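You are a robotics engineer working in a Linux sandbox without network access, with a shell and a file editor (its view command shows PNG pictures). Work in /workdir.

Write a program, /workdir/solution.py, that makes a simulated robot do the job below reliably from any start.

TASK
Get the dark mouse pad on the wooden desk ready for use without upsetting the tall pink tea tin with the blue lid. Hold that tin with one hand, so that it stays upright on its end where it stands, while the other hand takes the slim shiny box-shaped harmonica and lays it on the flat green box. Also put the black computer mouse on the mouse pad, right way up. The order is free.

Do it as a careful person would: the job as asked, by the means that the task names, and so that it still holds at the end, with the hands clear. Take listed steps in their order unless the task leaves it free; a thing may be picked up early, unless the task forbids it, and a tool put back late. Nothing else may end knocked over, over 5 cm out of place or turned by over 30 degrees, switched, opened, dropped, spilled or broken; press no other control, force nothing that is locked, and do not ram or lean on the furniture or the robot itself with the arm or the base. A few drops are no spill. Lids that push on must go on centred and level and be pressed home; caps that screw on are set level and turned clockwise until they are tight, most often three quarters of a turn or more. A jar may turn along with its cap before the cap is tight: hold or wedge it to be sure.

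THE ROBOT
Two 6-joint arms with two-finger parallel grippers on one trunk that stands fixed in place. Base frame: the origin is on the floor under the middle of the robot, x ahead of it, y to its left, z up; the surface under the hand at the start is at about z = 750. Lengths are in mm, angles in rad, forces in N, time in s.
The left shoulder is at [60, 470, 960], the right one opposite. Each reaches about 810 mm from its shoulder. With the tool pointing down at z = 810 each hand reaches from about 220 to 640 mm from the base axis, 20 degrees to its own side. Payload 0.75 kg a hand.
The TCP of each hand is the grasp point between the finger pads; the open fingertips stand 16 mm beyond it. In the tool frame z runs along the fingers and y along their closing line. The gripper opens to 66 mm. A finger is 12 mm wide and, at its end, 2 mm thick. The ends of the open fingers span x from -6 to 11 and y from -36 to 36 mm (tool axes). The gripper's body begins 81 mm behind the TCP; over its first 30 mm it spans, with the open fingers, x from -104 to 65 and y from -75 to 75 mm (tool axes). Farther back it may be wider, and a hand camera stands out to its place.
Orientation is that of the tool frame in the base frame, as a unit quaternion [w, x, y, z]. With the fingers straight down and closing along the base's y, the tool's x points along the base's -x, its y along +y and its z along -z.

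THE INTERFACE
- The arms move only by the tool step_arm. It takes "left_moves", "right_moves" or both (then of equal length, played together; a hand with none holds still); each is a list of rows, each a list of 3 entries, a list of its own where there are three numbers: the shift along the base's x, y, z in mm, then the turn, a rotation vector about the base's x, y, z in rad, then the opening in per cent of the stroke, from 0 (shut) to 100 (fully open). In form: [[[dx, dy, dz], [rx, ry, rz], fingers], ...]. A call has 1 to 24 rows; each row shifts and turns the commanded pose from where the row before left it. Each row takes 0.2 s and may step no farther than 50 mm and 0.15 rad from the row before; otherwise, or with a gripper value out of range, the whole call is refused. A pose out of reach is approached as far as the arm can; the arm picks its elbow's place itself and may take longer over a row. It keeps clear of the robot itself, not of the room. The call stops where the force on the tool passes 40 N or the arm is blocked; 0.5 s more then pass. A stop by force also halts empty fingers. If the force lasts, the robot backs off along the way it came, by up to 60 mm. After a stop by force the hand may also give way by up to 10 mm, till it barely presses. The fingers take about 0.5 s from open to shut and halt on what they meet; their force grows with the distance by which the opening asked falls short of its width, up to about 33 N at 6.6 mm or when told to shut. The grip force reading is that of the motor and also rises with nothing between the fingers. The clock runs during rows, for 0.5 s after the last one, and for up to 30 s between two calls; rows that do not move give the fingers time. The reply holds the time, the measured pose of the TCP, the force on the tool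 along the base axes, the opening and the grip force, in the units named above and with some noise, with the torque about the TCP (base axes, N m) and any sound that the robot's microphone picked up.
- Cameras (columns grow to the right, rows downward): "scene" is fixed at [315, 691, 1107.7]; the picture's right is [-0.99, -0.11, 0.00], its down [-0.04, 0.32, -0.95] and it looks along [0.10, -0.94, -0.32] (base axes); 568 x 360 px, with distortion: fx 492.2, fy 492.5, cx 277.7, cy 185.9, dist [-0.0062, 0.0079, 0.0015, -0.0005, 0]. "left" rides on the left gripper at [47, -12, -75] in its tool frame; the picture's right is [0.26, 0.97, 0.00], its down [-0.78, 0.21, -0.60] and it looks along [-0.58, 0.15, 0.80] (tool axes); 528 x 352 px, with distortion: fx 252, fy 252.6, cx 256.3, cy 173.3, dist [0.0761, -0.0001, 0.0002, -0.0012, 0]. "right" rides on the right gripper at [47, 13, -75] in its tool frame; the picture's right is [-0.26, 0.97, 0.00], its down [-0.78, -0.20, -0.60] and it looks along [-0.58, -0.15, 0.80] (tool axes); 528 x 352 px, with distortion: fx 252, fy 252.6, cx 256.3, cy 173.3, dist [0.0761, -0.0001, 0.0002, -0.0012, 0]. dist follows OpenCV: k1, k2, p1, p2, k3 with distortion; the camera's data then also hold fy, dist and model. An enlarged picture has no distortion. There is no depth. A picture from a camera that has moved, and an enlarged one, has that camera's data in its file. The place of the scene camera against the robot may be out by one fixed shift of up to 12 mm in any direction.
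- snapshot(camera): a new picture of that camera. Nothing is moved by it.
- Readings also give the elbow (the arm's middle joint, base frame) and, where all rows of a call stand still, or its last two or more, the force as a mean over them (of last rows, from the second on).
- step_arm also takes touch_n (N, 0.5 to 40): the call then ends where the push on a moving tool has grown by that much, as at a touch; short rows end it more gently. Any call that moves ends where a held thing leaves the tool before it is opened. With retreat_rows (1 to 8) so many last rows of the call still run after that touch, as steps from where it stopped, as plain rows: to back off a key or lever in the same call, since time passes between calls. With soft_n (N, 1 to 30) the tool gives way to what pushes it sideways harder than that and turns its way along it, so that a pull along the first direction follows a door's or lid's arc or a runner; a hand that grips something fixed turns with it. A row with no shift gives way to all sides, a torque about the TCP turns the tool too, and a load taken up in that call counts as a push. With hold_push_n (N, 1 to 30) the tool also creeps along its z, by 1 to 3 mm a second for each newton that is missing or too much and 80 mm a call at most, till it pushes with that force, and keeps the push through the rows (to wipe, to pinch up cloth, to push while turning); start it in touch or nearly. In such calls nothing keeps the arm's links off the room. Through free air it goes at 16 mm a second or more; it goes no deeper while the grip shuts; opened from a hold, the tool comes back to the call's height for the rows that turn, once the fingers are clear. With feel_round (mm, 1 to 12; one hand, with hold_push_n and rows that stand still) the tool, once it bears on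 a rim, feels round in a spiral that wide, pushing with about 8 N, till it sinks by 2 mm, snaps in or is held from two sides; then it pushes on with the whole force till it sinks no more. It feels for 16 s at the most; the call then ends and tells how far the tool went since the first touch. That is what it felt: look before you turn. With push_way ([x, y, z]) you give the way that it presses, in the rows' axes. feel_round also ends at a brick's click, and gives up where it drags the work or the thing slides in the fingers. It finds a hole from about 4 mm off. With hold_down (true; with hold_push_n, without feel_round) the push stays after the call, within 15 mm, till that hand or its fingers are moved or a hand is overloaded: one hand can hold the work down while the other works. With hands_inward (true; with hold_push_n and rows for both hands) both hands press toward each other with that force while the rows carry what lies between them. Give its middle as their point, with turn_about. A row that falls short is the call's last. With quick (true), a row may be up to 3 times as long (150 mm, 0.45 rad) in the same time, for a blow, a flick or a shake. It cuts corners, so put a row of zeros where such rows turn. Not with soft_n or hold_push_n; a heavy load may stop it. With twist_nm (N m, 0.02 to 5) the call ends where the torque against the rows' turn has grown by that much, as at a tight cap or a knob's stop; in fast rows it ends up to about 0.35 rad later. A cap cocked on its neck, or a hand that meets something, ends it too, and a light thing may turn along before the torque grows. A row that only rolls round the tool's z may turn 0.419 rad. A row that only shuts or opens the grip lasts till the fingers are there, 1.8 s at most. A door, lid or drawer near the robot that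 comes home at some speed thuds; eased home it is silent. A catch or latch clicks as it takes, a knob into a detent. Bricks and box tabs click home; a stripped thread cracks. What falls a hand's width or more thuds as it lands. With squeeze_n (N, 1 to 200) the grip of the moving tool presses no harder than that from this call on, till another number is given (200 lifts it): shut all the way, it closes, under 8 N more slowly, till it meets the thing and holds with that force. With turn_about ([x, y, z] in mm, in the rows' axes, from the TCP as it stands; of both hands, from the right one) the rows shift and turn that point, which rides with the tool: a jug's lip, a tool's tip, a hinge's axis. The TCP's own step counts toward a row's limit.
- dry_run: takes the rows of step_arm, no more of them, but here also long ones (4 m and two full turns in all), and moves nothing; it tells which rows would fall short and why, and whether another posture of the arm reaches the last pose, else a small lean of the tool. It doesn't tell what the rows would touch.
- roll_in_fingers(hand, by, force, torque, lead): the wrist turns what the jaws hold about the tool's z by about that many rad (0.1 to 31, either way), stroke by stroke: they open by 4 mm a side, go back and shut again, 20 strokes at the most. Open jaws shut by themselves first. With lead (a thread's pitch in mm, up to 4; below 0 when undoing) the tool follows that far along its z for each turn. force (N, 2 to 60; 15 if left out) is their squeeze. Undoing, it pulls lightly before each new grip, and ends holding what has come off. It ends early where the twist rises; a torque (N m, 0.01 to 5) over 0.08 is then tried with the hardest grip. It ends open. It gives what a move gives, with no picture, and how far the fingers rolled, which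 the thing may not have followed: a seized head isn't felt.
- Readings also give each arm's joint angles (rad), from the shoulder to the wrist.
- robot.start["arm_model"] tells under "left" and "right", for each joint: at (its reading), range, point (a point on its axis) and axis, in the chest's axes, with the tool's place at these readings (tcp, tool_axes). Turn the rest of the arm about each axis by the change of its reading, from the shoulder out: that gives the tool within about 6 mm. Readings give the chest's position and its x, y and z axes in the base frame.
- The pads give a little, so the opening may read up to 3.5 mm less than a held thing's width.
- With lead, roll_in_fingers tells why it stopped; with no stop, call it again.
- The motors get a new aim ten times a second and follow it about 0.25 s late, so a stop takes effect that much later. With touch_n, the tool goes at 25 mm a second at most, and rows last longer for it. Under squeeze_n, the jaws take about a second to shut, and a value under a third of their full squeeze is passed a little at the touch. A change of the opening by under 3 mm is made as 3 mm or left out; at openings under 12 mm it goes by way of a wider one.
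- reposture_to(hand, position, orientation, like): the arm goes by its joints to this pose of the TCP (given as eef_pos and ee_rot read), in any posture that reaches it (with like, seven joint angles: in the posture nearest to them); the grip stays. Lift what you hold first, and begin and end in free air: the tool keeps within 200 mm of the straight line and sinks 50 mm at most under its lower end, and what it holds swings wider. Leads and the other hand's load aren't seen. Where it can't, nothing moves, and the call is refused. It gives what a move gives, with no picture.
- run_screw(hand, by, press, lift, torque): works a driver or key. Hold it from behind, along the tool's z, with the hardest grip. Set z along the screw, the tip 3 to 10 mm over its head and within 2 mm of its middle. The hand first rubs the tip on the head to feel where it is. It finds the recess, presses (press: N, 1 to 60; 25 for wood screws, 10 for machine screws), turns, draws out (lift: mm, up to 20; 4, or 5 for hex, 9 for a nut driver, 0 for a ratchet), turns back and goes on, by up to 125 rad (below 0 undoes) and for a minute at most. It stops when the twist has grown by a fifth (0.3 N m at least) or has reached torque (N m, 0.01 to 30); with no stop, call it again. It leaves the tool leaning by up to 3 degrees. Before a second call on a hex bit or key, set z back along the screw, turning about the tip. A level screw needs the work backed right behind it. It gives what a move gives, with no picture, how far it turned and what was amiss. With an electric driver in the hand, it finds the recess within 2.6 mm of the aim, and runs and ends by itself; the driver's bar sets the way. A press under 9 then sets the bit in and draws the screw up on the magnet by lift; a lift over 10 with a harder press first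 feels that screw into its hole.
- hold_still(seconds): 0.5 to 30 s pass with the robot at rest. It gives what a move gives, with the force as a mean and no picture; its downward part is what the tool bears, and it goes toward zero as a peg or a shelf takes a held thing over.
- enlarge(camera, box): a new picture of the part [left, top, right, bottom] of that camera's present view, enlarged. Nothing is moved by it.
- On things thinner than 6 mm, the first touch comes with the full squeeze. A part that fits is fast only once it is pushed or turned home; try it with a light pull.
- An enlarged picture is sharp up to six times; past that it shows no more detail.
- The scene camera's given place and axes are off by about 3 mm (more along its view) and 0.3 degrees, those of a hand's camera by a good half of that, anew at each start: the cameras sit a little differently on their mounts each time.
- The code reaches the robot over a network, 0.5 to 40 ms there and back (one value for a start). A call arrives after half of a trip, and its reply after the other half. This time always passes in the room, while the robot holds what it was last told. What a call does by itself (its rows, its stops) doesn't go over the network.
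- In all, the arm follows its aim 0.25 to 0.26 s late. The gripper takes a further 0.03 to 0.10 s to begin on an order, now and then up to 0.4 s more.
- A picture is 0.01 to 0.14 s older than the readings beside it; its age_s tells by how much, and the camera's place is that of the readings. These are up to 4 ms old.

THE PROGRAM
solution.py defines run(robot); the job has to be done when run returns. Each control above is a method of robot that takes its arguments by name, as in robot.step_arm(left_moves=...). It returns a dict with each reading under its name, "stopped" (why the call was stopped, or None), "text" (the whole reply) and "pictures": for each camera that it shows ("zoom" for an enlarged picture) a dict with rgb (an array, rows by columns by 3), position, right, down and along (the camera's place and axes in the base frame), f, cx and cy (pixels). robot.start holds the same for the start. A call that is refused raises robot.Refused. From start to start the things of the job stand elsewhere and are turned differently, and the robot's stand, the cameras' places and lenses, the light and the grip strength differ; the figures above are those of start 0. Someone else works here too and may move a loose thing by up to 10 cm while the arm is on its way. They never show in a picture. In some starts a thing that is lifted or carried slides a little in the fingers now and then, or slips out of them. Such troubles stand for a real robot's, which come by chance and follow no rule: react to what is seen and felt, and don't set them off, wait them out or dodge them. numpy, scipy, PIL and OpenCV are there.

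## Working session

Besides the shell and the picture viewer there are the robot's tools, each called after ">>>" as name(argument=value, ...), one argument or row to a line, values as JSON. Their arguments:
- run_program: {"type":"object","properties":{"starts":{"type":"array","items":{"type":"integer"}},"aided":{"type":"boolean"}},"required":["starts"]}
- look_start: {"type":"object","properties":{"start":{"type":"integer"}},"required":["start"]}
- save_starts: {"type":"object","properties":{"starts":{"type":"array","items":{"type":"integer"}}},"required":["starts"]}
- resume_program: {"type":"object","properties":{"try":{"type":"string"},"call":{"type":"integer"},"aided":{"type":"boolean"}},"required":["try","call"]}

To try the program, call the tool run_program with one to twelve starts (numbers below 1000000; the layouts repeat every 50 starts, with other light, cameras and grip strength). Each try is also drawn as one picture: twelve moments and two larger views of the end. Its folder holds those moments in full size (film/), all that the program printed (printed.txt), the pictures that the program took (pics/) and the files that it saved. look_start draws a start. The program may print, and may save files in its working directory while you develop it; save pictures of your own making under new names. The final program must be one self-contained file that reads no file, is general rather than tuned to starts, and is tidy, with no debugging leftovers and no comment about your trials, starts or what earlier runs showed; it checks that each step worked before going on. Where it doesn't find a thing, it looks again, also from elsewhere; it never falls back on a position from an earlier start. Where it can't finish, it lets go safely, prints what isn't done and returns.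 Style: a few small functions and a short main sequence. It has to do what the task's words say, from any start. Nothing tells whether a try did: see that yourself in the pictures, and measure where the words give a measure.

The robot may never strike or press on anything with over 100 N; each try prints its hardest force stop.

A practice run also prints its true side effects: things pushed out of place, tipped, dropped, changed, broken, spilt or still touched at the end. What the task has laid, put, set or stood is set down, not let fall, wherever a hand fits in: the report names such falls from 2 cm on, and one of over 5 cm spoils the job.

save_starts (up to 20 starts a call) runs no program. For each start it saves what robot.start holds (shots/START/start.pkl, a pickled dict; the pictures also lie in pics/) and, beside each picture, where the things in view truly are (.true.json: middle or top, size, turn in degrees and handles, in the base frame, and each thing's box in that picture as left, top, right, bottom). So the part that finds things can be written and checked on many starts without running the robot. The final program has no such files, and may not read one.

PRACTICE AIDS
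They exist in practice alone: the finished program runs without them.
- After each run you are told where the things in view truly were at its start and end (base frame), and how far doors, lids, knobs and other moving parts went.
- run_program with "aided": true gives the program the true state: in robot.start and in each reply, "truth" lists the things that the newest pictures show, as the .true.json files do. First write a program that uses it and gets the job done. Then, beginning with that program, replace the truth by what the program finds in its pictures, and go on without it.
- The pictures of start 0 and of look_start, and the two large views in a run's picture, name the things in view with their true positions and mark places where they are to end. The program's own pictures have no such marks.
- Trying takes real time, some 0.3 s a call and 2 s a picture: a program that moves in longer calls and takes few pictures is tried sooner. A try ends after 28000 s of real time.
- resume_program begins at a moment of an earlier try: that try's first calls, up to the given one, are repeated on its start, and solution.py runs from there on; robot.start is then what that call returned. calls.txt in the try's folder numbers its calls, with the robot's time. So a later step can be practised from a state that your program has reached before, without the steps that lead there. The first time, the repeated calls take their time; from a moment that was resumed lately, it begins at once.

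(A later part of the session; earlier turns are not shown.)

```bash
cd /workdir; wc -l src/*.py; cat src/p5_skills.py
```

```text
  189 src/p1_geometry.py
  154 src/p2_arm.py
  216 src/p3_vision.py
  155 src/p4_survey.py
  496 src/p5_skills.py
   30 src/w2_mouse.py
   29 src/w3_zoom.py
   35 src/w4_roll.py
   38 src/w5_drag.py
   44 src/w6_buttons.py
   41 src/x0_log.py
   23 src/x1_slack.py
 1450 total


# ---------------------------------------------------------------- holding the tin

def crowding(arm, q, places, wanted, **options):
    """The cost of postures (first axis: stages of a move) that are close to things or stretched out."""
    return (np.maximum(wanted - arm.clearance(q, places, low=True, **options).min(0), 0)**2 / 8
            + 8 * np.maximum(.8 - q[..., 2].min(0), 0))


def in_view(R, p, back):
    """A pose drawn back and toward the camera's side, so that the camera shows what was between the fingers."""
    return R, p + back * (.9 * R[..., 0] - R[..., 2])


TIN_SPAN = 54.


def tin_grip(place, v, back=0, up=0):
    """The tin is wider than the gripper opens, so one fingertip goes on its lid and one against its wall.

    v holds the wall, the lean toward it, the lean along it and the side of the camera.
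    """
    wall, lean, sideways, flip = v.T
    facing = rot(2, place[3] + np.pi / 2 * np.floor(wall))
    R = facing @ rot(1, -lean) @ rot(0, sideways) @ rot(2, np.sign(flip) * np.pi / 2) @ DOWN
    half, corner = TIN_SPAN / 2 + 1, 6 * np.abs(np.sin(sideways))
    inward = half * np.cos(lean) - corner * np.sin(lean) - SIZE['tin'][0] / 2 + 1.5 - back
    height = SIZE['tin'][2] - half * np.sin(lean) + corner * np.cos(lean) + up
    return R, place[:3] + apply(facing, np.stack([inward, 0 * inward, height], -1)) - R @ FINGERTIP


def before_tin(place, v):
    """A pose above the lid from which the camera shows the whole tin."""
    return in_view(*tin_grip(place, v, 20, 30), 45)


def plan_tin_grip(desk, arm, working):
    """Chooses a grip on the tin that leaves the other arm room for the joint angles at which it is to work."""
    def cost(v):
        q = np.stack([joints_for(arm.side, *pose(desk.places['tin'], v)) for pose in (tin_grip, before_tin)])
        return (crowding(arm, q, desk.without('tin'), 25) + ((v[:, 1] - .62) / .15)**2 + (v[:, 2] / .4)**2
                + crowding(arm, q[:1], desk.without('tin'), 50, other_q=working) / 10)

    best, least = optimise(cost, [0, .5, -.8, -1], [3.99, .85, .8, 1], 2500)
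    note('tin grip', best, least)
    return best


def holds_tin(arm):
    return arm.bearing and arm.read('grip_width') > TIN_SPAN - 9 and arm.read('finger_force') > 2


def hold_tin(desk, arm, working):
    """Steadies the tin with one hand and leaves that hand pressing on it."""
    let_go_of_tin(arm)
    desk.rest(arm.other)
    for _ in range(4):
        v, arm.opening = plan_tin_grip(desk, arm, working), STROKE
        arm.travel(joints_for(arm.side, *before_tin(desk.places['tin'], v)), desk.places)
        arm.settle(*before_tin(desk.places['tin'], v), 8)
        if desk.still_there('tin', View(arm)):
            tin, arm.opening = desk.places['tin'], TIN_SPAN
            arm.settle(*tin_grip(tin, v, 10, 20), 3)
            arm.settle(*tin_grip(tin, v, 5, 9), 2)
            arm.follow([joints_for(arm.side, *tin_grip(tin, v, 0, 5))], 3)
            sunk, arm.bearing = arm.press(18), 14
            note('pressed', sunk, arm.pose()[1] - tin_grip(tin, v)[1], arm.read('wrist_force'), arm.read('grip_width'))
            for squeeze in (13, 7):
                arm.grip(TIN_SPAN - 10, squeeze_n=squeeze)
            note('held', arm.pose()[1] - tin_grip(tin, v)[1], arm.read('wrist_force'), arm.read('grip_width'), arm.read('finger_force'))
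            if sunk < 13 and length(arm.pose()[1] - tin_grip(tin, v)[1]) < 10 and holds_tin(arm):
                tin[:3] += 3 * rot(2, tin[3] + np.pi / 2 * np.floor(v[0]))[:, 0]  # it gives way to the squeeze
                return
            let_go_of_tin(arm)
        desk.find_again('tin', arm)
    raise Trouble('the tin could not be held')


def let_go_of_tin(arm):
    if arm.bearing:
        note('tin after', arm.pose()[1], arm.read('wrist_force'), arm.read('grip_width'), arm.read('finger_force'))
        arm.bearing = 0
        arm.grip(STROKE)
        R, p = arm.pose()
        arm.settle(R, p + 25 * UP - 12 * R[:, 2], 6)
        arm.settle(R, p + 50 * UP - 30 * R[:, 2], 8)


# ---------------------------------------------------------------- picking up

GOAL = {'harmonica': 'box', 'mouse': 'pad'}
OPENING = {'harmonica': 54., 'mouse': STROKE}
# The range of a grasp (the camera's side, pitch, roll, skew, place along the thing), and its usual spread.
# The mouse is widest at its base, and is taken there, level, just behind its side buttons.
GRASPS = {'harmonica': ([-1, -1.1, -.45, -.7, -40], [1, 1.1, .45, .7, 40], [np.inf, .7, .3, .5, 28]),
          'mouse': ([-1, -1, -.15, -.02, -13], [1, 1, .02, .02, -12], [np.inf, .6, .08, .25, np.inf])}


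def grasp_pose(name, place, v, up=0, back=0):
    """The tool's pose across a thing.

    To spare the mouse's side buttons it keeps a little to the left while it is higher up, and farther back
    if the wider edge of the fingertips points up at them.
    """
    flip, pitch, roll, skew, along = v.T
    along = along - 5 * ((name == 'mouse') & (flip <= 0) & (pitch < .1))
    across = rot(2, place[..., 3] + skew)
    R = across @ rot(0, roll) @ rot(1, pitch) @ rot(2, np.pi * (flip > 0)) @ DOWN
    tips = np.stack([-8 * np.sin(pitch), np.full_like(pitch, up / 10),
                     2.5 + (OPENING[name] / 2 + 2) * np.abs(np.sin(roll)) + 6 * np.abs(np.sin(pitch)) + up], -1)
    middle = place[..., :3] + along[..., None] * rot(2, place[..., 3])[..., 0]
    return in_view(R, middle + apply(across, tips) - R @ FINGERTIP, back)


def spots(desk, name, v):
    """Places well within a thing's goal, by two numbers from -1 to 1 and the yaw; the box has only its middle."""
    goal = GOAL[name]
    extent = np.abs(SHAPE[name] @ rot(2, desk.places[goal][3] - v[:, 2])).max(1)[:, :2]
    own = v[:, :2] * (np.array(SIZE[goal][:2]) / 2 - extent - 12) * (goal == 'pad')
    return np.c_[placed(np.c_[own, np.full(len(v), SIZE[goal][2])], desk.places[goal]), v[:, 2]]


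def least_pitch(desk, name):
    """How far the hand has to lean to reach a free spot of a thing's goal."""
    rest = desk.without(name, GOAL[name])

    def cost(v):
        spot = spots(desk, name, v)
        q = joints_for('right', *grasp_pose(name, spot, np.pad(v[:, 3:], ((0, 0), (0, 3)))))
        tight = np.maximum(SIZE[name][0] / 2 + 10 - room_distance(spot[:, :3] + 20 * UP, rest), 0)
        return crowding(desk.right, q[None], rest, 20) + tight + 2 * v[:, 4] + (v[:, :2]**4).sum(1)

    return optimise(cost, [-1, -1, -4, -1, 0], [1, 1, 4, 1, 1])[0][4]


def plan_grasp(desk, name, place, pitch=0, effort=(3000, 8), **options):
    """The best grasp of a thing at place with at least that pitch, and its cost."""
    low, high, usual = GRASPS[name]
    rest = desk.without(name, 'box' if place[2] >= BOX_TOP else None)

    def cost(v):
        q = np.stack([joints_for('right', *grasp_pose(name, place, v, *away)) for away in ((0, 0), (30, 0), (25, 45))])
        off_end = np.abs(v[:, 4]) + SIZE[name][1] / 2 * np.abs(np.tan(v[:, 3])) + 11 - SIZE[name][0] / 2
        return (crowding(desk.right, q, rest, 12, opening=OPENING[name], **options) + np.maximum(off_end, 0)**2
                + (np.maximum(pitch - np.abs(v[:, 1]), 0) / .04)**2 + ((v / usual)**2).sum(1))

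    return optimise(cost, low, high, *effort)


# Where along its left and its right side a thing may be pushed: at its ends to turn it, at its middle to shift it.
# On the mouse these points are clear of the side buttons.
PUSH_POINTS = {'harmonica': [(-38, 0, 38)] * 2, 'mouse': [(-42, -18, 42), (-42, -6, 42)]}


def cross_section(name, along):
    apart = np.abs(SHAPE[name][:, 0] - along)
    return SHAPE[name][apart < apart.min() + 8]


def pushed(name, place, along, travel):
    """Where a thing gets whose point along is pushed across it by travel mm."""
    lever, gyration = along * (abs(along) > 20), .35 * SIZE[name][0]
    angle, shift = travel * np.array([lever, gyration**2]) / (lever**2 + gyration**2)
    return place + np.r_[shift * rot(2, place[3] + angle / 2)[:, 1], angle]


def overhang(R, ahead):
    """The angle by which the shut fingers, which widen toward the hand, lean over what they push ahead."""
    edges = np.array([(x, y, -1) for x in (-.38, .19) for y in (-.43, .43)]) @ np.swapaxes(R, -1, -2)
    return np.arctan2(edges @ ahead, edges[..., 2]).max(-1)


def push_pose(name, place, along, travel, w, share, off=0, up=0, back=0):
    """The pose of the shut fingers at a share of a push; w holds their azimuth, lean, roll, height and gap when off.

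    Fingers that lean over the thing meet it above their tips. Tips that start high sink, lest they skid over it.
    """
    side, R, now = -np.sign(travel), aimed(*w.T[:3]), pushed(name, place, along, share * travel)
    midway = rot(2, (place[3] + now[3]) / 2)
    run = R[..., 2] @ midway / -R[..., 2, 2:]
    slope = np.tan(np.clip(overhang(R, -side * midway[:, 1]), 0, 1.2))[..., None]
    section, height = cross_section(name, along), w[..., 3] - .7 * share**.5 * np.maximum(w[..., 3] - 17, 0)
    rise = section[:, 2] - height[..., None]
    flanks = section[:, 1] + np.where(rise > 0, slope, 1) * rise + 4 * np.hypot(1, slope)
    met_at = np.maximum(section[flanks.argmax(-1), 2] - height, 0)
    tip = np.stack([along + run[..., 0] * met_at, side * (flanks.max(-1) + off * w[..., 4]), height + up], -1)
    contact = np.array([along, side * SIZE[name][1] / 3, 0])
    return in_view(R, placed(tip, place) + placed(contact, now) - placed(contact, place) - R @ FINGERTIP, back)


def free_room(desk, name, place):
    """The gap from a thing at place to the nearest thing that it could run into."""
    edge = placed(SHAPE[name] * (1, 1, 0) + UP, place)
    to_pad = thing_distance(edge, 'pad', desk.places['pad']).min() if place[2] < PAD_TOP else np.inf
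    return min((room_distance(placed(core(name)[:, :3], place), desk.without(name)) - core(name)[:, 3]).min(), to_pad)


def plan_push(desk, arm, name, along, travel, limit):
    """The best way to make a push, and its cost, if that may be under limit."""
    place, body = desk.places[name], arm_balls(0)[:-20]
    way = [pushed(name, place, along, share * travel) for share in (0, .3, .6, 1)]
    ahead = np.sign(travel) * rot(2, way[2][3])[:, 1]
    care = 80 if name == 'mouse' and along > 0 else 1  # the fingers must not come over the mouse's buttons

    def cost(w):
        poses = [push_pose(name, place, along, travel, w, *stage) for stage in ((0, 1, 45), (0, 1), (.6,), (1,))]
        q, (R, p) = np.stack([joints_for(arm.side, *pose) for pose in poses]), poses[0]
        sight = apply(np.swapaxes(R, 1, 2), place[:3] - p) - arm.mount[1]
        from_body = np.min([thing_distance(centres, name, at) - body[:, 4]
                            for centres, at in zip(ball_centres(arm.side, q[1:], body), (place, *way[2:]))], (0, 2))
        return (crowding(arm, q, desk.without(name), 10, opening=0) + np.maximum(8 - from_body, 0)**2 / 8
                + 5 * np.maximum(.9 - sight @ arm.mount[0][:, 2] / length(sight), 0)
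                + (np.maximum(overhang(R, ahead) - .85, 0) / .1)**2 + w[:, 1]**2 + (w[:, 3] / 20)**2
                + care * (np.maximum(-R[:, :, 2] @ ahead, 0) + ((10 - w[:, 4]) / 5)**2))

    gaps = [free_room(desk, name, at) for at in way]
    total = max(min(gaps[0], 12) - min(gaps), 0)**2 / 8 + (travel / 70)**2
    if total > min(limit, 12):
        return None, np.inf
    w, least = optimise(cost, [-2, 0, -4, 8, 3], [2, 1.1, 4, cross_section(name, along)[:, 2].max() - 9, 12], 800, 7)
    return w, total + least


def hardship(cost):
    """A grasp's cost on the scale of pushes; from 16 on the hand may brush something."""
    return 2 * np.sqrt(cost) + 12 * (cost > 16)


def best_push(desk, arm, name, pitch, limit):
    """The push that, with the right hand's grasp to follow, costs least; None if none costs under limit."""
    best = None
    for point, travel in product(range(3), (-38, 38, -70, 70, -54, 54, -90, 90, -22, 22)):
        along = PUSH_POINTS[name][travel > 0][point]
        w, cost = plan_push(desk, arm, name, along, travel, limit)
        if cost < min(limit, 40):
            after = pushed(name, desk.places[name], along, travel)
            cost += hardship(plan_grasp(desk, name, after, pitch, (600, 5))[1])
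            if cost < limit:
                best, limit = (along, travel, w), cost
    note('shove', best, limit)
    return best


def approach(desk, arm, name, pose):
    """Brings the open hand to a pose over a thing; tells whether the thing is still there.

    If the view from that pose leaves it in doubt, a look from above decides.
    """
    arm.opening, before = STROKE, placed(SHAPE[name], desk.places[name])
    for confirmed in (False, True):
        arm.travel(joints_for(arm.side, *pose), desk.places)
        arm.settle(*pose, 8)
        if confirmed or desk.still_there(name, View(arm)):
            return True
        desk.locate(name, arm)
        if length(placed(SHAPE[name], desk.places[name]) - before).max() > 10:
            return False


def back_off(arm, opening):
    """Stops bearing down, opens the fingers and lifts them clear."""
    arm.follow([arm.joints()])
    arm.grip(opening)
    arm.load = NO_LOAD
    R, p = arm.pose()
    arm.settle(R, p + 50 * UP, 8, 10)


def push(desk, arm, name, along, travel, w):
    def pose(*stage):
        return push_pose(name, desk.places[name], along, travel, w, *stage)

    if approach(desk, arm, name, pose(0, 1, 45)):
        arm.grip(0, squeeze_n=10)
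        arm.settle(*pose(0, 1, 35), 4)
        if arm.settle(*pose(0, 1), 2.5, 8):
            arm.follow([joints_for(arm.side, *pose(*stage)) for stage in [*np.linspace(0, 1, 8)[:, None], (1, 1)]], 6)
            desk.places[name] = pushed(name, desk.places[name], along, travel)
        back_off(arm, 0)
        arm.grip(STROKE)


def holds(arm, name):
    return {'harmonica': 19 < arm.read('grip_width') < 42, 'mouse': 52 < arm.read('grip_width') < 65}[name]


def grasp(desk, name, v):
    """Takes a thing with the right hand, fingertips on the desk; tells whether it is held."""
    arm = desk.right
    if not approach(desk, arm, name, grasp_pose(name, desk.places[name], v, 25, 45)):
        return False
    arm.opening = OPENING[name]
    arm.settle(*grasp_pose(name, desk.places[name], v, 30), 3)
    arm.settle(*grasp_pose(name, desk.places[name], v, 18), 2, 8)
    down = arm.settle(*grasp_pose(name, desk.places[name], v, 2), 3, 5)
    if down:
        arm.press(13)
        note('down', (arm.pose()[1] - grasp_pose(name, desk.places[name], v)[1]) @ rot(2, desk.places[name][3]), arm.read('wrist_force'))
        for opening in (44, 36) if abs(v[2]) > .15 else ():  # a rolled hand has to sink as it shuts
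            arm.grip(opening, squeeze_n=8)
            arm.press(13)
            note('sunk', (arm.pose()[1] - grasp_pose(name, desk.places[name], v)[1]) @ rot(2, desk.places[name][3]), arm.read('wrist_force'), arm.read('grip_width'))
        arm.grip(0, squeeze_n=30)
        note('closed', arm.read('grip_width'), arm.read('finger_force'), (arm.pose()[1] - grasp_pose(name, desk.places[name], v)[1])[2])
        if holds(arm, name):
            return True
    back_off(arm, OPENING[name])
    return False


def pick(desk, name):
    """Grasps a thing, or only turns it if it lies badly for the hand; gives the load, if there is one."""
    pitch = least_pitch(desk, name)
    v, cost = plan_grasp(desk, name, desk.places[name], pitch)
    note('grasp', name, pitch, v, cost)
    if cost > 7 and (best := best_push(desk, desk.right, name, pitch, hardship(cost))):
        return push(desk, desk.right, name, *best)
    if cost > 30:
        raise Trouble(f'the {name} lies where the hand cannot take it')
    return Load(desk, name, v) if grasp(desk, name, v) else None


# ---------------------------------------------------------------- carrying and setting down

CARRY_HEIGHT = 782.


class Load:
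    """A thing in the right hand, which has squared it up. Its place has a fifth number: its roll."""

    def __init__(self, desk, name, v):
        self.desk, self.name, self.arm = desk, name, desk.right
        (R, p), held = self.arm.pose(), np.array([v[4], 0, SIZE[name][2] / 2])
        self.R = grasp_pose(name, np.zeros(4), v * (1, 1, 0, 0, 1))[0]
        self.p = held - self.R @ ((placed(held, desk.places[name]) - p) @ R * (1, 0, 1))
        self.arm.load = np.array([(4, *(ball[:3] - self.p) @ self.R, ball[3]) for ball in core(name)])
        del desk.places[name]

    def place(self):
        R, p = self.arm.pose()
        M = R @ self.R.T
        return np.r_[p - M @ self.p, np.arctan2(M[1, 0], M[0, 0]), np.arcsin(M[2, 1])]

    def joints(self, place):
        turned = rot(2, place[..., 3]) @ rot(0, place[..., 4])
        return joints_for('right', turned @ self.R, place[..., :3] + turned @ self.p)

    def plan(self):
        """A low way over the desk to a free spot of the goal (on the box: along a diagonal)."""
        goal, start = GOAL[self.name], self.place()
        rest, opening = self.desk.without(goal), OPENING[self.name]
        start[2] = CARRY_HEIGHT

        def ways(v):
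            spot = np.c_[spots(self.desk, self.name, v[:, :3] + (0, 0, start[3])), np.zeros(len(v))]
            end = np.where(np.arange(5) == 2, CARRY_HEIGHT, spot)
            via = (start + end) / 2 + v[:, 3:]
            return np.concatenate([np.linspace(start + 0 * end, via, 6), np.linspace(via, end, 6)[1:], [spot]])

        def cost(v):
            way = ways(v)
            q = self.joints(way)
            return (crowding(self.arm, q[1:2], rest, 8, opening=opening)
                    + crowding(self.arm, q[2:], rest, 16, opening=opening)
                    + crowding(self.arm, q[-1:], rest, 35, opening=opening) / 20 + (np.diff(q, axis=0)**2).sum((0, 2))
                    + 2.5 * (v[:, :2]**4).sum(1) + length(v[:, 3:5]) / 100 + v[:, 5] / 8 + (v[:, 6:]**2).sum(1)
                    + 8 * (goal == 'box') * np.cos(2 * (way[-1, :, 3] - self.desk.places[goal][3]))**2)

        best, least = optimise(cost, [-1, -1, -3.3, -150, -150, 0, -1, -.3], [1, 1, 3.3, 150, 150, 40, 1, .3], 1000, 10)
        note('carry', best, least)
        if least > 60:
            raise Trouble(f'there is no way for the {self.name} to the {goal}')
        return ways(best[None])[:, 0]

    def carry(self):
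        """Goes to above the goal as last seen; gives the spot on it, or None if the thing has slipped out."""
        way = self.plan()
        for stretch, pace in ((way[:1], 8), (way[1:6], 18), (way[6:-1], 18)):
            now = self.place()
            now[3] += np.round((stretch[0, 3] - now[3]) / (2 * np.pi)) * 2 * np.pi
            self.arm.follow(self.joints(densely([now, *stretch], 4)), pace)
            if not holds(self.arm, self.name):
                return None
        return way[-1]

    def set_down(self, spot=None):
        """Lowers the thing by the soft shoulder till it rests on the spot, or on what is under it, and lets go."""
        spot = self.place() if spot is None else spot
        spot[2] = self.desk.height_under(self.name, spot[:2])
        if holds(self.arm, self.name):
            above = self.joints(spot)
            above[1] -= 18 / length(spot[:3] - SHOULDER['right'])
            self.arm.settle(*tool_pose('right', above), 4)
            self.arm.press(self.place()[2] - spot[2] + 9)
        self.desk.places[self.name] = np.r_[self.place()[:2], spot[2], self.place()[3]]
        note('set', self.place() - spot, self.arm.read('wrist_force'), self.arm.read('grip_width'))
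        back_off(self.arm, min(SIZE[self.name][1] + 14, STROKE))


def deliver(load):
    """Carries a load to its goal and sets it down, also if there turns out to be no way."""
    spot = None
    try:
        spot = load.carry()
    finally:
        load.set_down(spot)


def lies_on_goal(desk, name):
    goal = GOAL[name]
    own = (desk.places[name][:3] - desk.places[goal][:3]) @ rot(2, desk.places[goal][3])
    return (np.abs(own[:2]) < np.array(SIZE[goal][:2]) / 2 - {'box': 30, 'pad': 34}[goal]).all()


def bring(desk, name):
    """Brings a thing onto its goal, looking again and starting over after a push, a miss or a slip."""
    for _ in range(14):
        if name == 'harmonica' and not holds_tin(desk.left):
            v, _ = plan_grasp(desk, name, desk.places[name], other_q=REST['left'])
            hold_tin(desk, desk.left, joints_for('right', *grasp_pose(name, desk.places[name], v, 20)))
        load = pick(desk, name)
        if load:
            deliver(load)
            desk.locate(GOAL[name], desk.right)
        desk.locate(name, desk.right)
        if lies_on_goal(desk, name):
            return
    raise Trouble(f'the {name} could not be brought onto the {GOAL[name]}')


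# ---------------------------------------------------------------- the job

def turn_harmonica(desk):
    """Only the right hand reaches the box; if the harmonica lies badly for it, the left hand turns that first."""
    for _ in range(3):
        cost = plan_grasp(desk, 'harmonica', desk.places['harmonica'], other_q=REST['left'])[1]
        note('awkward', cost)
        best = cost > 12 and best_push(desk, desk.left, 'harmonica', 0, hardship(cost))
        if not best:
            return
        if holds_tin(desk.right):
            push(desk, desk.left, 'harmonica', *best)
            desk.locate('harmonica', desk.left)
        else:
            hold_tin(desk, desk.right, REST['left'])


def move_harmonica(desk):
    """Lays the harmonica on the box; whichever hand works on it, the other holds the tin."""
    try:
        with suppress(Trouble):
            turn_harmonica(desk)
        let_go_of_tin(desk.right)
        bring(desk, 'harmonica')
    finally:
        for arm in (desk.right, desk.left):
            let_go_of_tin(arm)
    desk.rest(desk.left)
    desk.locate('tin', desk.right)


def move_mouse(desk):
    desk.rest(desk.left)
    bring(desk, 'mouse')


def check_harmonica(desk):
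    """Looks whether the harmonica has stayed on the box, and puts it back if not."""
    for name in ('box', 'harmonica'):
        desk.locate(name, desk.right)
    if not lies_on_goal(desk, 'harmonica'):
        move_harmonica(desk)


def withdraw(desk):
    for arm in (desk.right, desk.left):
        desk.rest(arm)


def attempt(step, desk):
    """Runs a step; tells whether it worked, and prints why not."""
    try:
        step(desk)
        return True
    except (Trouble, desk.right.robot.Refused) as trouble:
        print(f"Not done: {step.__name__.replace('_', ' ')}, because {trouble}")
        return False


def run(robot):
    desk = Desk(robot)
    if attempt(Desk.survey, desk):
        if all([attempt(move_harmonica, desk), attempt(move_mouse, desk)]):
            attempt(check_harmonica, desk)
        attempt(withdraw, desk)
```

```bash
cd /workdir; cat src/p1_geometry.py src/p2_arm.py
```

```text
"""Hold the tea tin while the harmonica goes onto the green box, then put the mouse on its pad.

Lengths are in mm and angles in rad. A thing's place is (x, y, z of its underside, yaw).
"""
from contextlib import suppress
from itertools import accumulate, product

import cv2
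import numpy as np
from scipy.optimize import least_squares
from scipy.spatial.transform import Rotation

RNG = np.random.default_rng(0)
UP = np.array([0., 0, 1])


class Trouble(Exception):
    """A step could not be done."""


# ---------------------------------------------------------------- geometry

def rot(axis, angle):
    """Rotation matrices about the x, y or z axis (0, 1, 2)."""
    angle = np.asarray(angle, float)
    i, j = (axis + 1) % 3, (axis + 2) % 3
    R = np.zeros(angle.shape + (3, 3))
    R[..., axis, axis] = 1
    R[..., i, i] = R[..., j, j] = np.cos(angle)
    R[..., j, i], R[..., i, j] = np.sin(angle), -np.sin(angle)
    return R


def turn(vector):
    return Rotation.from_rotvec(vector).as_matrix()


def turn_between(start, end):
    return Rotation.from_matrix(end @ start.T).as_rotvec()


def apply(R, v):
    return np.einsum('...ij,...j->...i', R, v)


def length(v):
    return np.sqrt(np.einsum('...i,...i', v, v))


def placed(points, place):
    """Points of a thing's own frame in the base frame."""
    return points @ rot(2, place[3]).T + place[:3]


def optimise(cost, low, high, first=1500, rounds=8):
    """Random search in a box for the row of least cost; cost takes many rows at once."""
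    low, high = np.array(low, float), np.array(high, float)
    rows = RNG.uniform(low, high, (first, len(low)))
    costs = cost(rows)
    for spread in np.geomspace(.15, .015, rounds):
        best = np.argsort(costs)[:20]
        tries = np.repeat(rows[best], 12, 0)
        tries = np.clip(tries + RNG.normal(0, spread, tries.shape) * (high - low), low, high)
        rows, costs = np.vstack([rows[best], tries]), np.r_[costs[best], cost(tries)]
    return rows[np.argmin(costs)], costs.min()


# ---------------------------------------------------------------- the robot's build

SHOULDER = {'left': np.array([60., 470, 960]), 'right': np.array([60., -470, 960])}
JOINT_SIGNS = {'left': np.array([-1, 1, 1, -1, 1, -1]), 'right': np.ones(6)}
UPPER_ARM, FOREARM, HAND = np.array([59.55, 0, 300]), 300., 199.7
JOINT_LOW = np.array([-2.9, -1.7, .65, -2.8, .2, -2.95])
JOINT_HIGH = np.array([2.9, 1.18, 3.0, 2.8, 2.12, 2.95])
FLANGE = rot(1, np.pi / 2)
DOWN = np.diag([-1., 1, -1])
STROKE = 66.
FINGERTIP = np.array([5., 0, 16])


def link_frames(side, q):
    """Axes and origin of upper arm, forearm, wrist, hand and tool for joint angles q."""
    upper = rot(2, q[..., 0]) @ rot(1, q[..., 1])
    elbow = SHOULDER[side] + upper @ UPPER_ARM
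    fore = upper @ rot(1, q[..., 2] - np.pi / 2)
    wrist = elbow + FOREARM * fore[..., 0]
    rolled = fore @ rot(0, q[..., 3])
    bent = rolled @ rot(1, q[..., 4])
    tool = bent @ rot(0, q[..., 5]) @ FLANGE
    return [(upper, SHOULDER[side] + 0 * elbow), (fore, elbow), (rolled, wrist), (bent, wrist),
            (tool, wrist + HAND * tool[..., 2])]


def tool_pose(side, q):
    return link_frames(side, q)[-1]


def joints_for(side, R, p):
    """Joint angles for tool poses; a pose out of reach gives an elbow beyond its limit."""
    w = p - HAND * R[..., 2] - SHOULDER[side]
    upper, kink, far = length(UPPER_ARM), np.arctan2(UPPER_ARM[0], UPPER_ARM[2]), length(w)
    at_shoulder = np.arccos(np.clip((upper**2 + far**2 - FOREARM**2) / (2 * upper * far), -1, 1))
    at_elbow = np.arccos(np.clip((upper**2 + FOREARM**2 - far**2) / (2 * upper * FOREARM), -1, 1))
    q1 = np.arctan2(w[..., 1], w[..., 0])
    q2 = np.arctan2(length(w[..., :2]), w[..., 2]) - at_shoulder - kink
    q3 = np.pi - at_elbow + kink - np.maximum(far - upper - FOREARM, 0) / 100
    M = np.swapaxes(rot(2, q1) @ rot(1, q2 + q3 - np.pi / 2), -1, -2) @ R @ FLANGE.T
    return np.stack([q1, q2, q3, np.arctan2(M[..., 1, 0], -M[..., 2, 0]),
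                     np.arccos(np.clip(M[..., 0, 0], -1, 1)), np.arctan2(M[..., 0, 1], M[..., 0, 2])], -1)


def beads(link, start, end, radius, count):
    return [(link, *centre, radius) for centre in np.linspace(start, end, count)]


def arm_balls(opening):
    """Rows of (link, x, y, z, radius) that cover an arm; the last twelve are the ends of the fingers."""
    balls = (beads(0, (0, 0, 120), (0, 0, 300), 30, 5) + beads(0, (55, -24, 300), (55, 24, 300), 33, 2)
             + beads(1, (40, -12, 0), (40, 12, 0), 31, 2) + beads(1, (80, 0, 0), (200, 0, 0), 25, 5)
             + beads(2, (-75, 0, 0), (0, 0, 0), 34, 4) + beads(3, (25, 0, 12), (50, 0, 12), 35, 2)
             + beads(4, (-5, 0, -120), (-50, 0, -122), 24, 3) + beads(4, (-87, -5, -120), (-87, 5, -120), 28, 2)
             + beads(4, (-8, -65, -88), (-8, 65, -88), 17, 6) + beads(4, (11, -65, -88), (11, 65, -88), 17, 6)
             + beads(4, (54, -12, -86), (54, 12, -86), 16, 2))
    for z, x, out, radius in ((-60, (-17, 19), 17, 14), (-40, (-11, 15), 16, 12), (-20, (-6, 12), 11, 9),
                              (-3, (0, 8), 6, 6), (12, (2, 8), 3, 4)):
        for y in (-opening / 2 - out, opening / 2 + out):
            balls += beads(4, (x[0], y, z), (x[1], y, z), radius, 2)
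    return np.array(balls)


def ball_centres(side, q, balls):
    frames = link_frames(side, q)
    return np.concatenate([origin[..., None, :] + balls[balls[:, 0] == link, 1:4] @ np.swapaxes(R, -1, -2)
                           for link, (R, origin) in enumerate(frames)], -2)


# ---------------------------------------------------------------- the desk and its things

DESK, PAD_TOP, BOX_TOP = 750., 753., 761.
SIZE = {'pad': (270, 328, 3), 'box': (105, 105, 11), 'tin': (76, 76, 116),
        'harmonica': (102, 28, 21), 'mouse': (117, 63, 38)}

# The furniture to keep clear of, as blocks (two corners) and rods (two ends, radius), in the frame of the room,
# which is where the survey finds the mouse pad.
BLOCKS = np.array([[(-177, -620, 0), (245, -343, 398)],      # computer case
                   [(170, -110, 125), (230, 455, 465)],      # monitor
                   [(125, -30, 455), (230, 390, 515)],       # its lamp
                   [(200, -110, 0), (400, 455, 150)],        # what stands under it
                   [(101, -310, 0), (245, -166, 5)],         # coaster
                   [(-50, 160, 0), (105, 490, 40)]], float)  # keyboard
RODS = [((222, -253, 0), (222, -253, 240), 42),              # bottle
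        ((-204, 208, 250), (-222, 191, 170), 42),            # microphone
        ((-222, 191, 170), (-235, 183, 105), 26),            # its plug
        ((-187, 229, 155), (-146, 274, 155), 28),            # its boom
        ((-146, 274, 155), (92, 515, 250), 30),
        ((11, 430, 260), (77, 499, 300), 36),
        ((92, 515, 250), (234, 657, 65), 35)]
TRUNK = np.array([(-400, -900, 700), (175, 900, 835)], float)


def block_distance(points, low, high):
    beyond = np.maximum(low - points, points - high)
    return length(np.maximum(beyond, 0)) + np.minimum(beyond.max(-1), 0)


def rod_distance(points, start, end, radius):
    way = np.subtract(end, start)
    share = np.clip((points - start) @ way / (way @ way), 0, 1)
    return length(points - start - share[..., None] * way) - radius


def thing_distance(points, name, place):
    half, rounding = np.array(SIZE[name]) / 2, min(SIZE[name]) / 6
    own = (points - place[:3]) @ rot(2, place[3]) - half * UP
    return block_distance(own, rounding - half, half - rounding) - rounding


def core(name):
    """Rows of (x, y, z, radius): balls along the middle of a thing that about fill it."""
    long, wide, high = SIZE[name]
    return np.array([(x, 0, high / 2, wide / 2) for x in np.linspace(wide - long, long - wide, 5) / 2])


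def room_distance(points, places):
    """Distance from points to the furniture, the robot's trunk and the given things."""
    own = (points - places['room'][:3]) @ rot(2, places['room'][3])
    return np.min([block_distance(own, *block) for block in BLOCKS] + [rod_distance(own, *rod) for rod in RODS]
                  + [block_distance(points, *TRUNK)]
                  + [thing_distance(points, name, at) for name, at in places.items() if name not in ('room', 'pad')], 0)


# ---------------------------------------------------------------- moving an arm

STILL = (0 * UP, 0 * UP)
NO_LOAD = np.zeros((0, 5))


def usual_errors(side):
    """Columns: usual errors of an arm. Those of the joints shift the tool (three) or turn it about the TCP (three)."""
    q = joints_for(side, DOWN, np.array([420, np.sign(SHOULDER[side][1]) * 130, 880]))
    (R, p), (moved_R, moved_p) = tool_pose(side, q), tool_pose(side, q + np.eye(6) / 1000)
    usual = np.diag(np.repeat([1, 1, .004, 1.5], 3))
    usual[:6, :6] = np.linalg.inv(1000 * np.c_[(moved_p - p) / 4, turn_between(R, moved_R) / .035].T)
    return usual


class Arm:
    """One arm. Its joint angles and poses are the readings corrected by the calibration."""
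    SLACK = .021  # the shoulder's friction gives way only once the command leads it by this angle

    def __init__(self, robot, side):
        self.robot, self.side, self.reading, self.opening = robot, side, robot.start, STROKE
        self.error = np.zeros(12)  # joint offsets, then turn and shift of the camera on its mount
        self.usual, self.other, self.lead, self.bearing, self.load = usual_errors(side), None, 0, 0, NO_LOAD
        picture, (R, p) = robot.start['pictures'][side], self.pose()
        axes = np.array([picture['right'], picture['down'], picture['along']]).T
        self.mount = Rotation.from_matrix(R.T @ axes).as_matrix(), R.T @ (picture['position'] - p)

    def read(self, name):
        return np.array(self.reading[f'{self.side}_{name}'])

    def read_joints(self):
        return np.delete(self.read('joint angles'), 2) * JOINT_SIGNS[self.side]

    def joints(self):
        return self.read_joints() + self.error[:6]

    def pose(self):
        return tool_pose(self.side, self.joints())

    def step(self, rows, **options):
        """Plays rows of (shift, turn); tells whether all of them ran.

        A stop takes the lead from both arms, so an arm that is to keep bearing down takes that up again.
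        """
        if self.other.bearing and not self.other.lead:
            self.other.press(self.other.bearing)
        parts = [int(max(length(shift) / 48, length(spin) / .14)) + 1 for shift, spin in rows]
        rows = [[(shift / count).tolist(), (spin / count).tolist(), 100 * float(self.opening) / STROKE]
                for (shift, spin), count in zip(rows, parts) for _ in range(count)]
        for first in range(0, len(rows), 24):
            moves = {f'{self.side}_moves': rows[first:first + 24]}
            self.reading = self.other.reading = self.robot.step_arm(**moves, **options)
            if self.reading['stopped']:
                self.lead = self.other.lead = 0
                return False
        return True

    def follow(self, path, pace=28):
        """Goes through a list of joint angles, by about pace mm a row; tells whether nothing stopped it."""
        q = densely(np.vstack([self.joints(), *path]), .002) - self.error[:6]
        leads = list(accumulate(8 * np.diff(q[:, 1]), lambda lead, more: np.clip(lead + more, -self.SLACK, self.SLACK),
                                initial=self.lead))
        q[:, 1] += leads
        self.lead = leads[-1]
        R, p = tool_pose(self.side, q)
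        time = np.r_[0, np.cumsum(np.maximum(length(np.diff(p, axis=0)), 250 * np.abs(np.diff(q, axis=0)).sum(1)))]
        marks = np.abs(time - np.linspace(0, time[-1], int(time[-1] / pace) + 2)[:, None]).argmin(1)
        return self.step([(p[b] - p[a], turn_between(R[a], R[b])) for a, b in zip(marks, marks[1:])] + [STILL])

    def settle(self, R, p, within, pace=14):
        """Goes straight to a pose and makes up for what the soft joints leave short; tells whether it got there."""
        for _ in range(4):
            now_R, now_p = self.pose()
            if length(p - now_p) < within and length(turn_between(now_R, R)) < within / 75:
                break
            if not self.follow([joints_for(self.side, R, np.linspace(now_p, p, 6)[1:])], pace):
                break
        return length(p - self.pose()[1]) < 2 * within

    def press(self, depth):
        """Bears down by the soft shoulder alone, about half a newton a millimetre; tells how far the tool sank."""
        q, p = self.joints(), self.pose()[1]
        q[1] += depth / length(p - SHOULDER[self.side])
        if self.follow([q], 3):
            self.lead += q[1] - self.joints()[1]
        return p[2] - self.pose()[1][2]

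    def grip(self, opening, **options):
        self.opening = opening
        return self.step([STILL] * 3, **options)

    def clearance(self, q, places, opening=STROKE, other_q=None, low=False):
        """Room in mm round the arm and its load at q; below zero also where a joint is beyond its limit.

        With low, the ends of the fingers and the load may come down to the desk.
        """
        balls, other = np.vstack([arm_balls(opening), self.load]), arm_balls(STROKE)
        centres = ball_centres(self.side, q, balls)
        others = ball_centres(self.other.side, self.other.joints() if other_q is None else other_q, other)
        apart = np.sqrt(np.maximum((centres**2).sum(-1)[..., None] - 2 * centres @ others.T + (others**2).sum(-1), 0))
        gaps = np.minimum(room_distance(centres, places), (apart - other[:, 4]).min(-1) - 15) - balls[:, 4]
        above = (centres[..., 2] - balls[:, 4])[..., :-12 - len(self.load) if low else None] - PAD_TOP + 6
        joint_room = np.minimum(q - JOINT_LOW, JOINT_HIGH - q).min(-1)
        return np.minimum(np.minimum(gaps.min(-1), above.min(-1)), np.where(joint_room > 0, np.inf, 300 * joint_room))

    def travel(self, goal, places):
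        """Goes round the obstacles to the joint angles goal; after a stop it first goes back a little."""
        for _ in range(3):
            path = densely([self.joints(), *route(self.joints(), goal, lambda q: self.clearance(q, places))], .03)
            if self.follow(path):
                return
            self.follow(path[length(path - self.joints()).argmin()::-1][:6], 14)
        raise Trouble(f'the {self.side} arm is blocked')


def densely(path, step):
    return np.vstack([np.linspace(a, b, int(np.abs(b - a).max() / step) + 2) for a, b in zip(path, path[1:])])


def route(start, goal, clearance):
    """A short path in joint space, by two random trees; only its ends may pass close to things."""
    ends, spare = np.array([start, goal]), clearance(np.array([start, goal])) - 3

    def free_part(a, b):
        q = densely([a, b], .03)
        need = np.minimum(wanted, (spare + 40 * length(q[:, None] - ends)).min(1))
        return q[np.cumprod(clearance(q) >= need) > 0]

    def free(a, b):
        part = free_part(a, b)
        return len(part) and np.allclose(part[-1], b)

    wanted, trees = 30, [[[start]], [[goal]]]
    if free(start, goal):
        return [goal]
    for count in range(2400):
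        wanted = 30 - count / 100
        tree, opposite = trees[count % 2], trees[1 - count % 2]
        aim = np.clip(start + (goal - start) * RNG.random() + RNG.normal(0, .5, 6), JOINT_LOW, JOINT_HIGH)
        branch = min(tree, key=lambda path: length(path[-1] - aim))
        part = free_part(branch[-1], aim)
        if len(part) > 2:
            tree.append(branch + [part[-2]])
            other = min(opposite, key=lambda path: length(path[-1] - part[-2]))
            if free(part[-2], other[-1]):
                path = densely((tree[-1] + other[::-1])[::-1 if count % 2 else 1], .1)
                for _ in range(80):
                    a, b = sorted(RNG.choice(len(path), 2, replace=False))
                    if free(path[a], path[b]):
                        path[a:b + 1] = np.linspace(path[a], path[b], b + 1 - a)
                return path
    raise Trouble('there is no free way for the arm')
```

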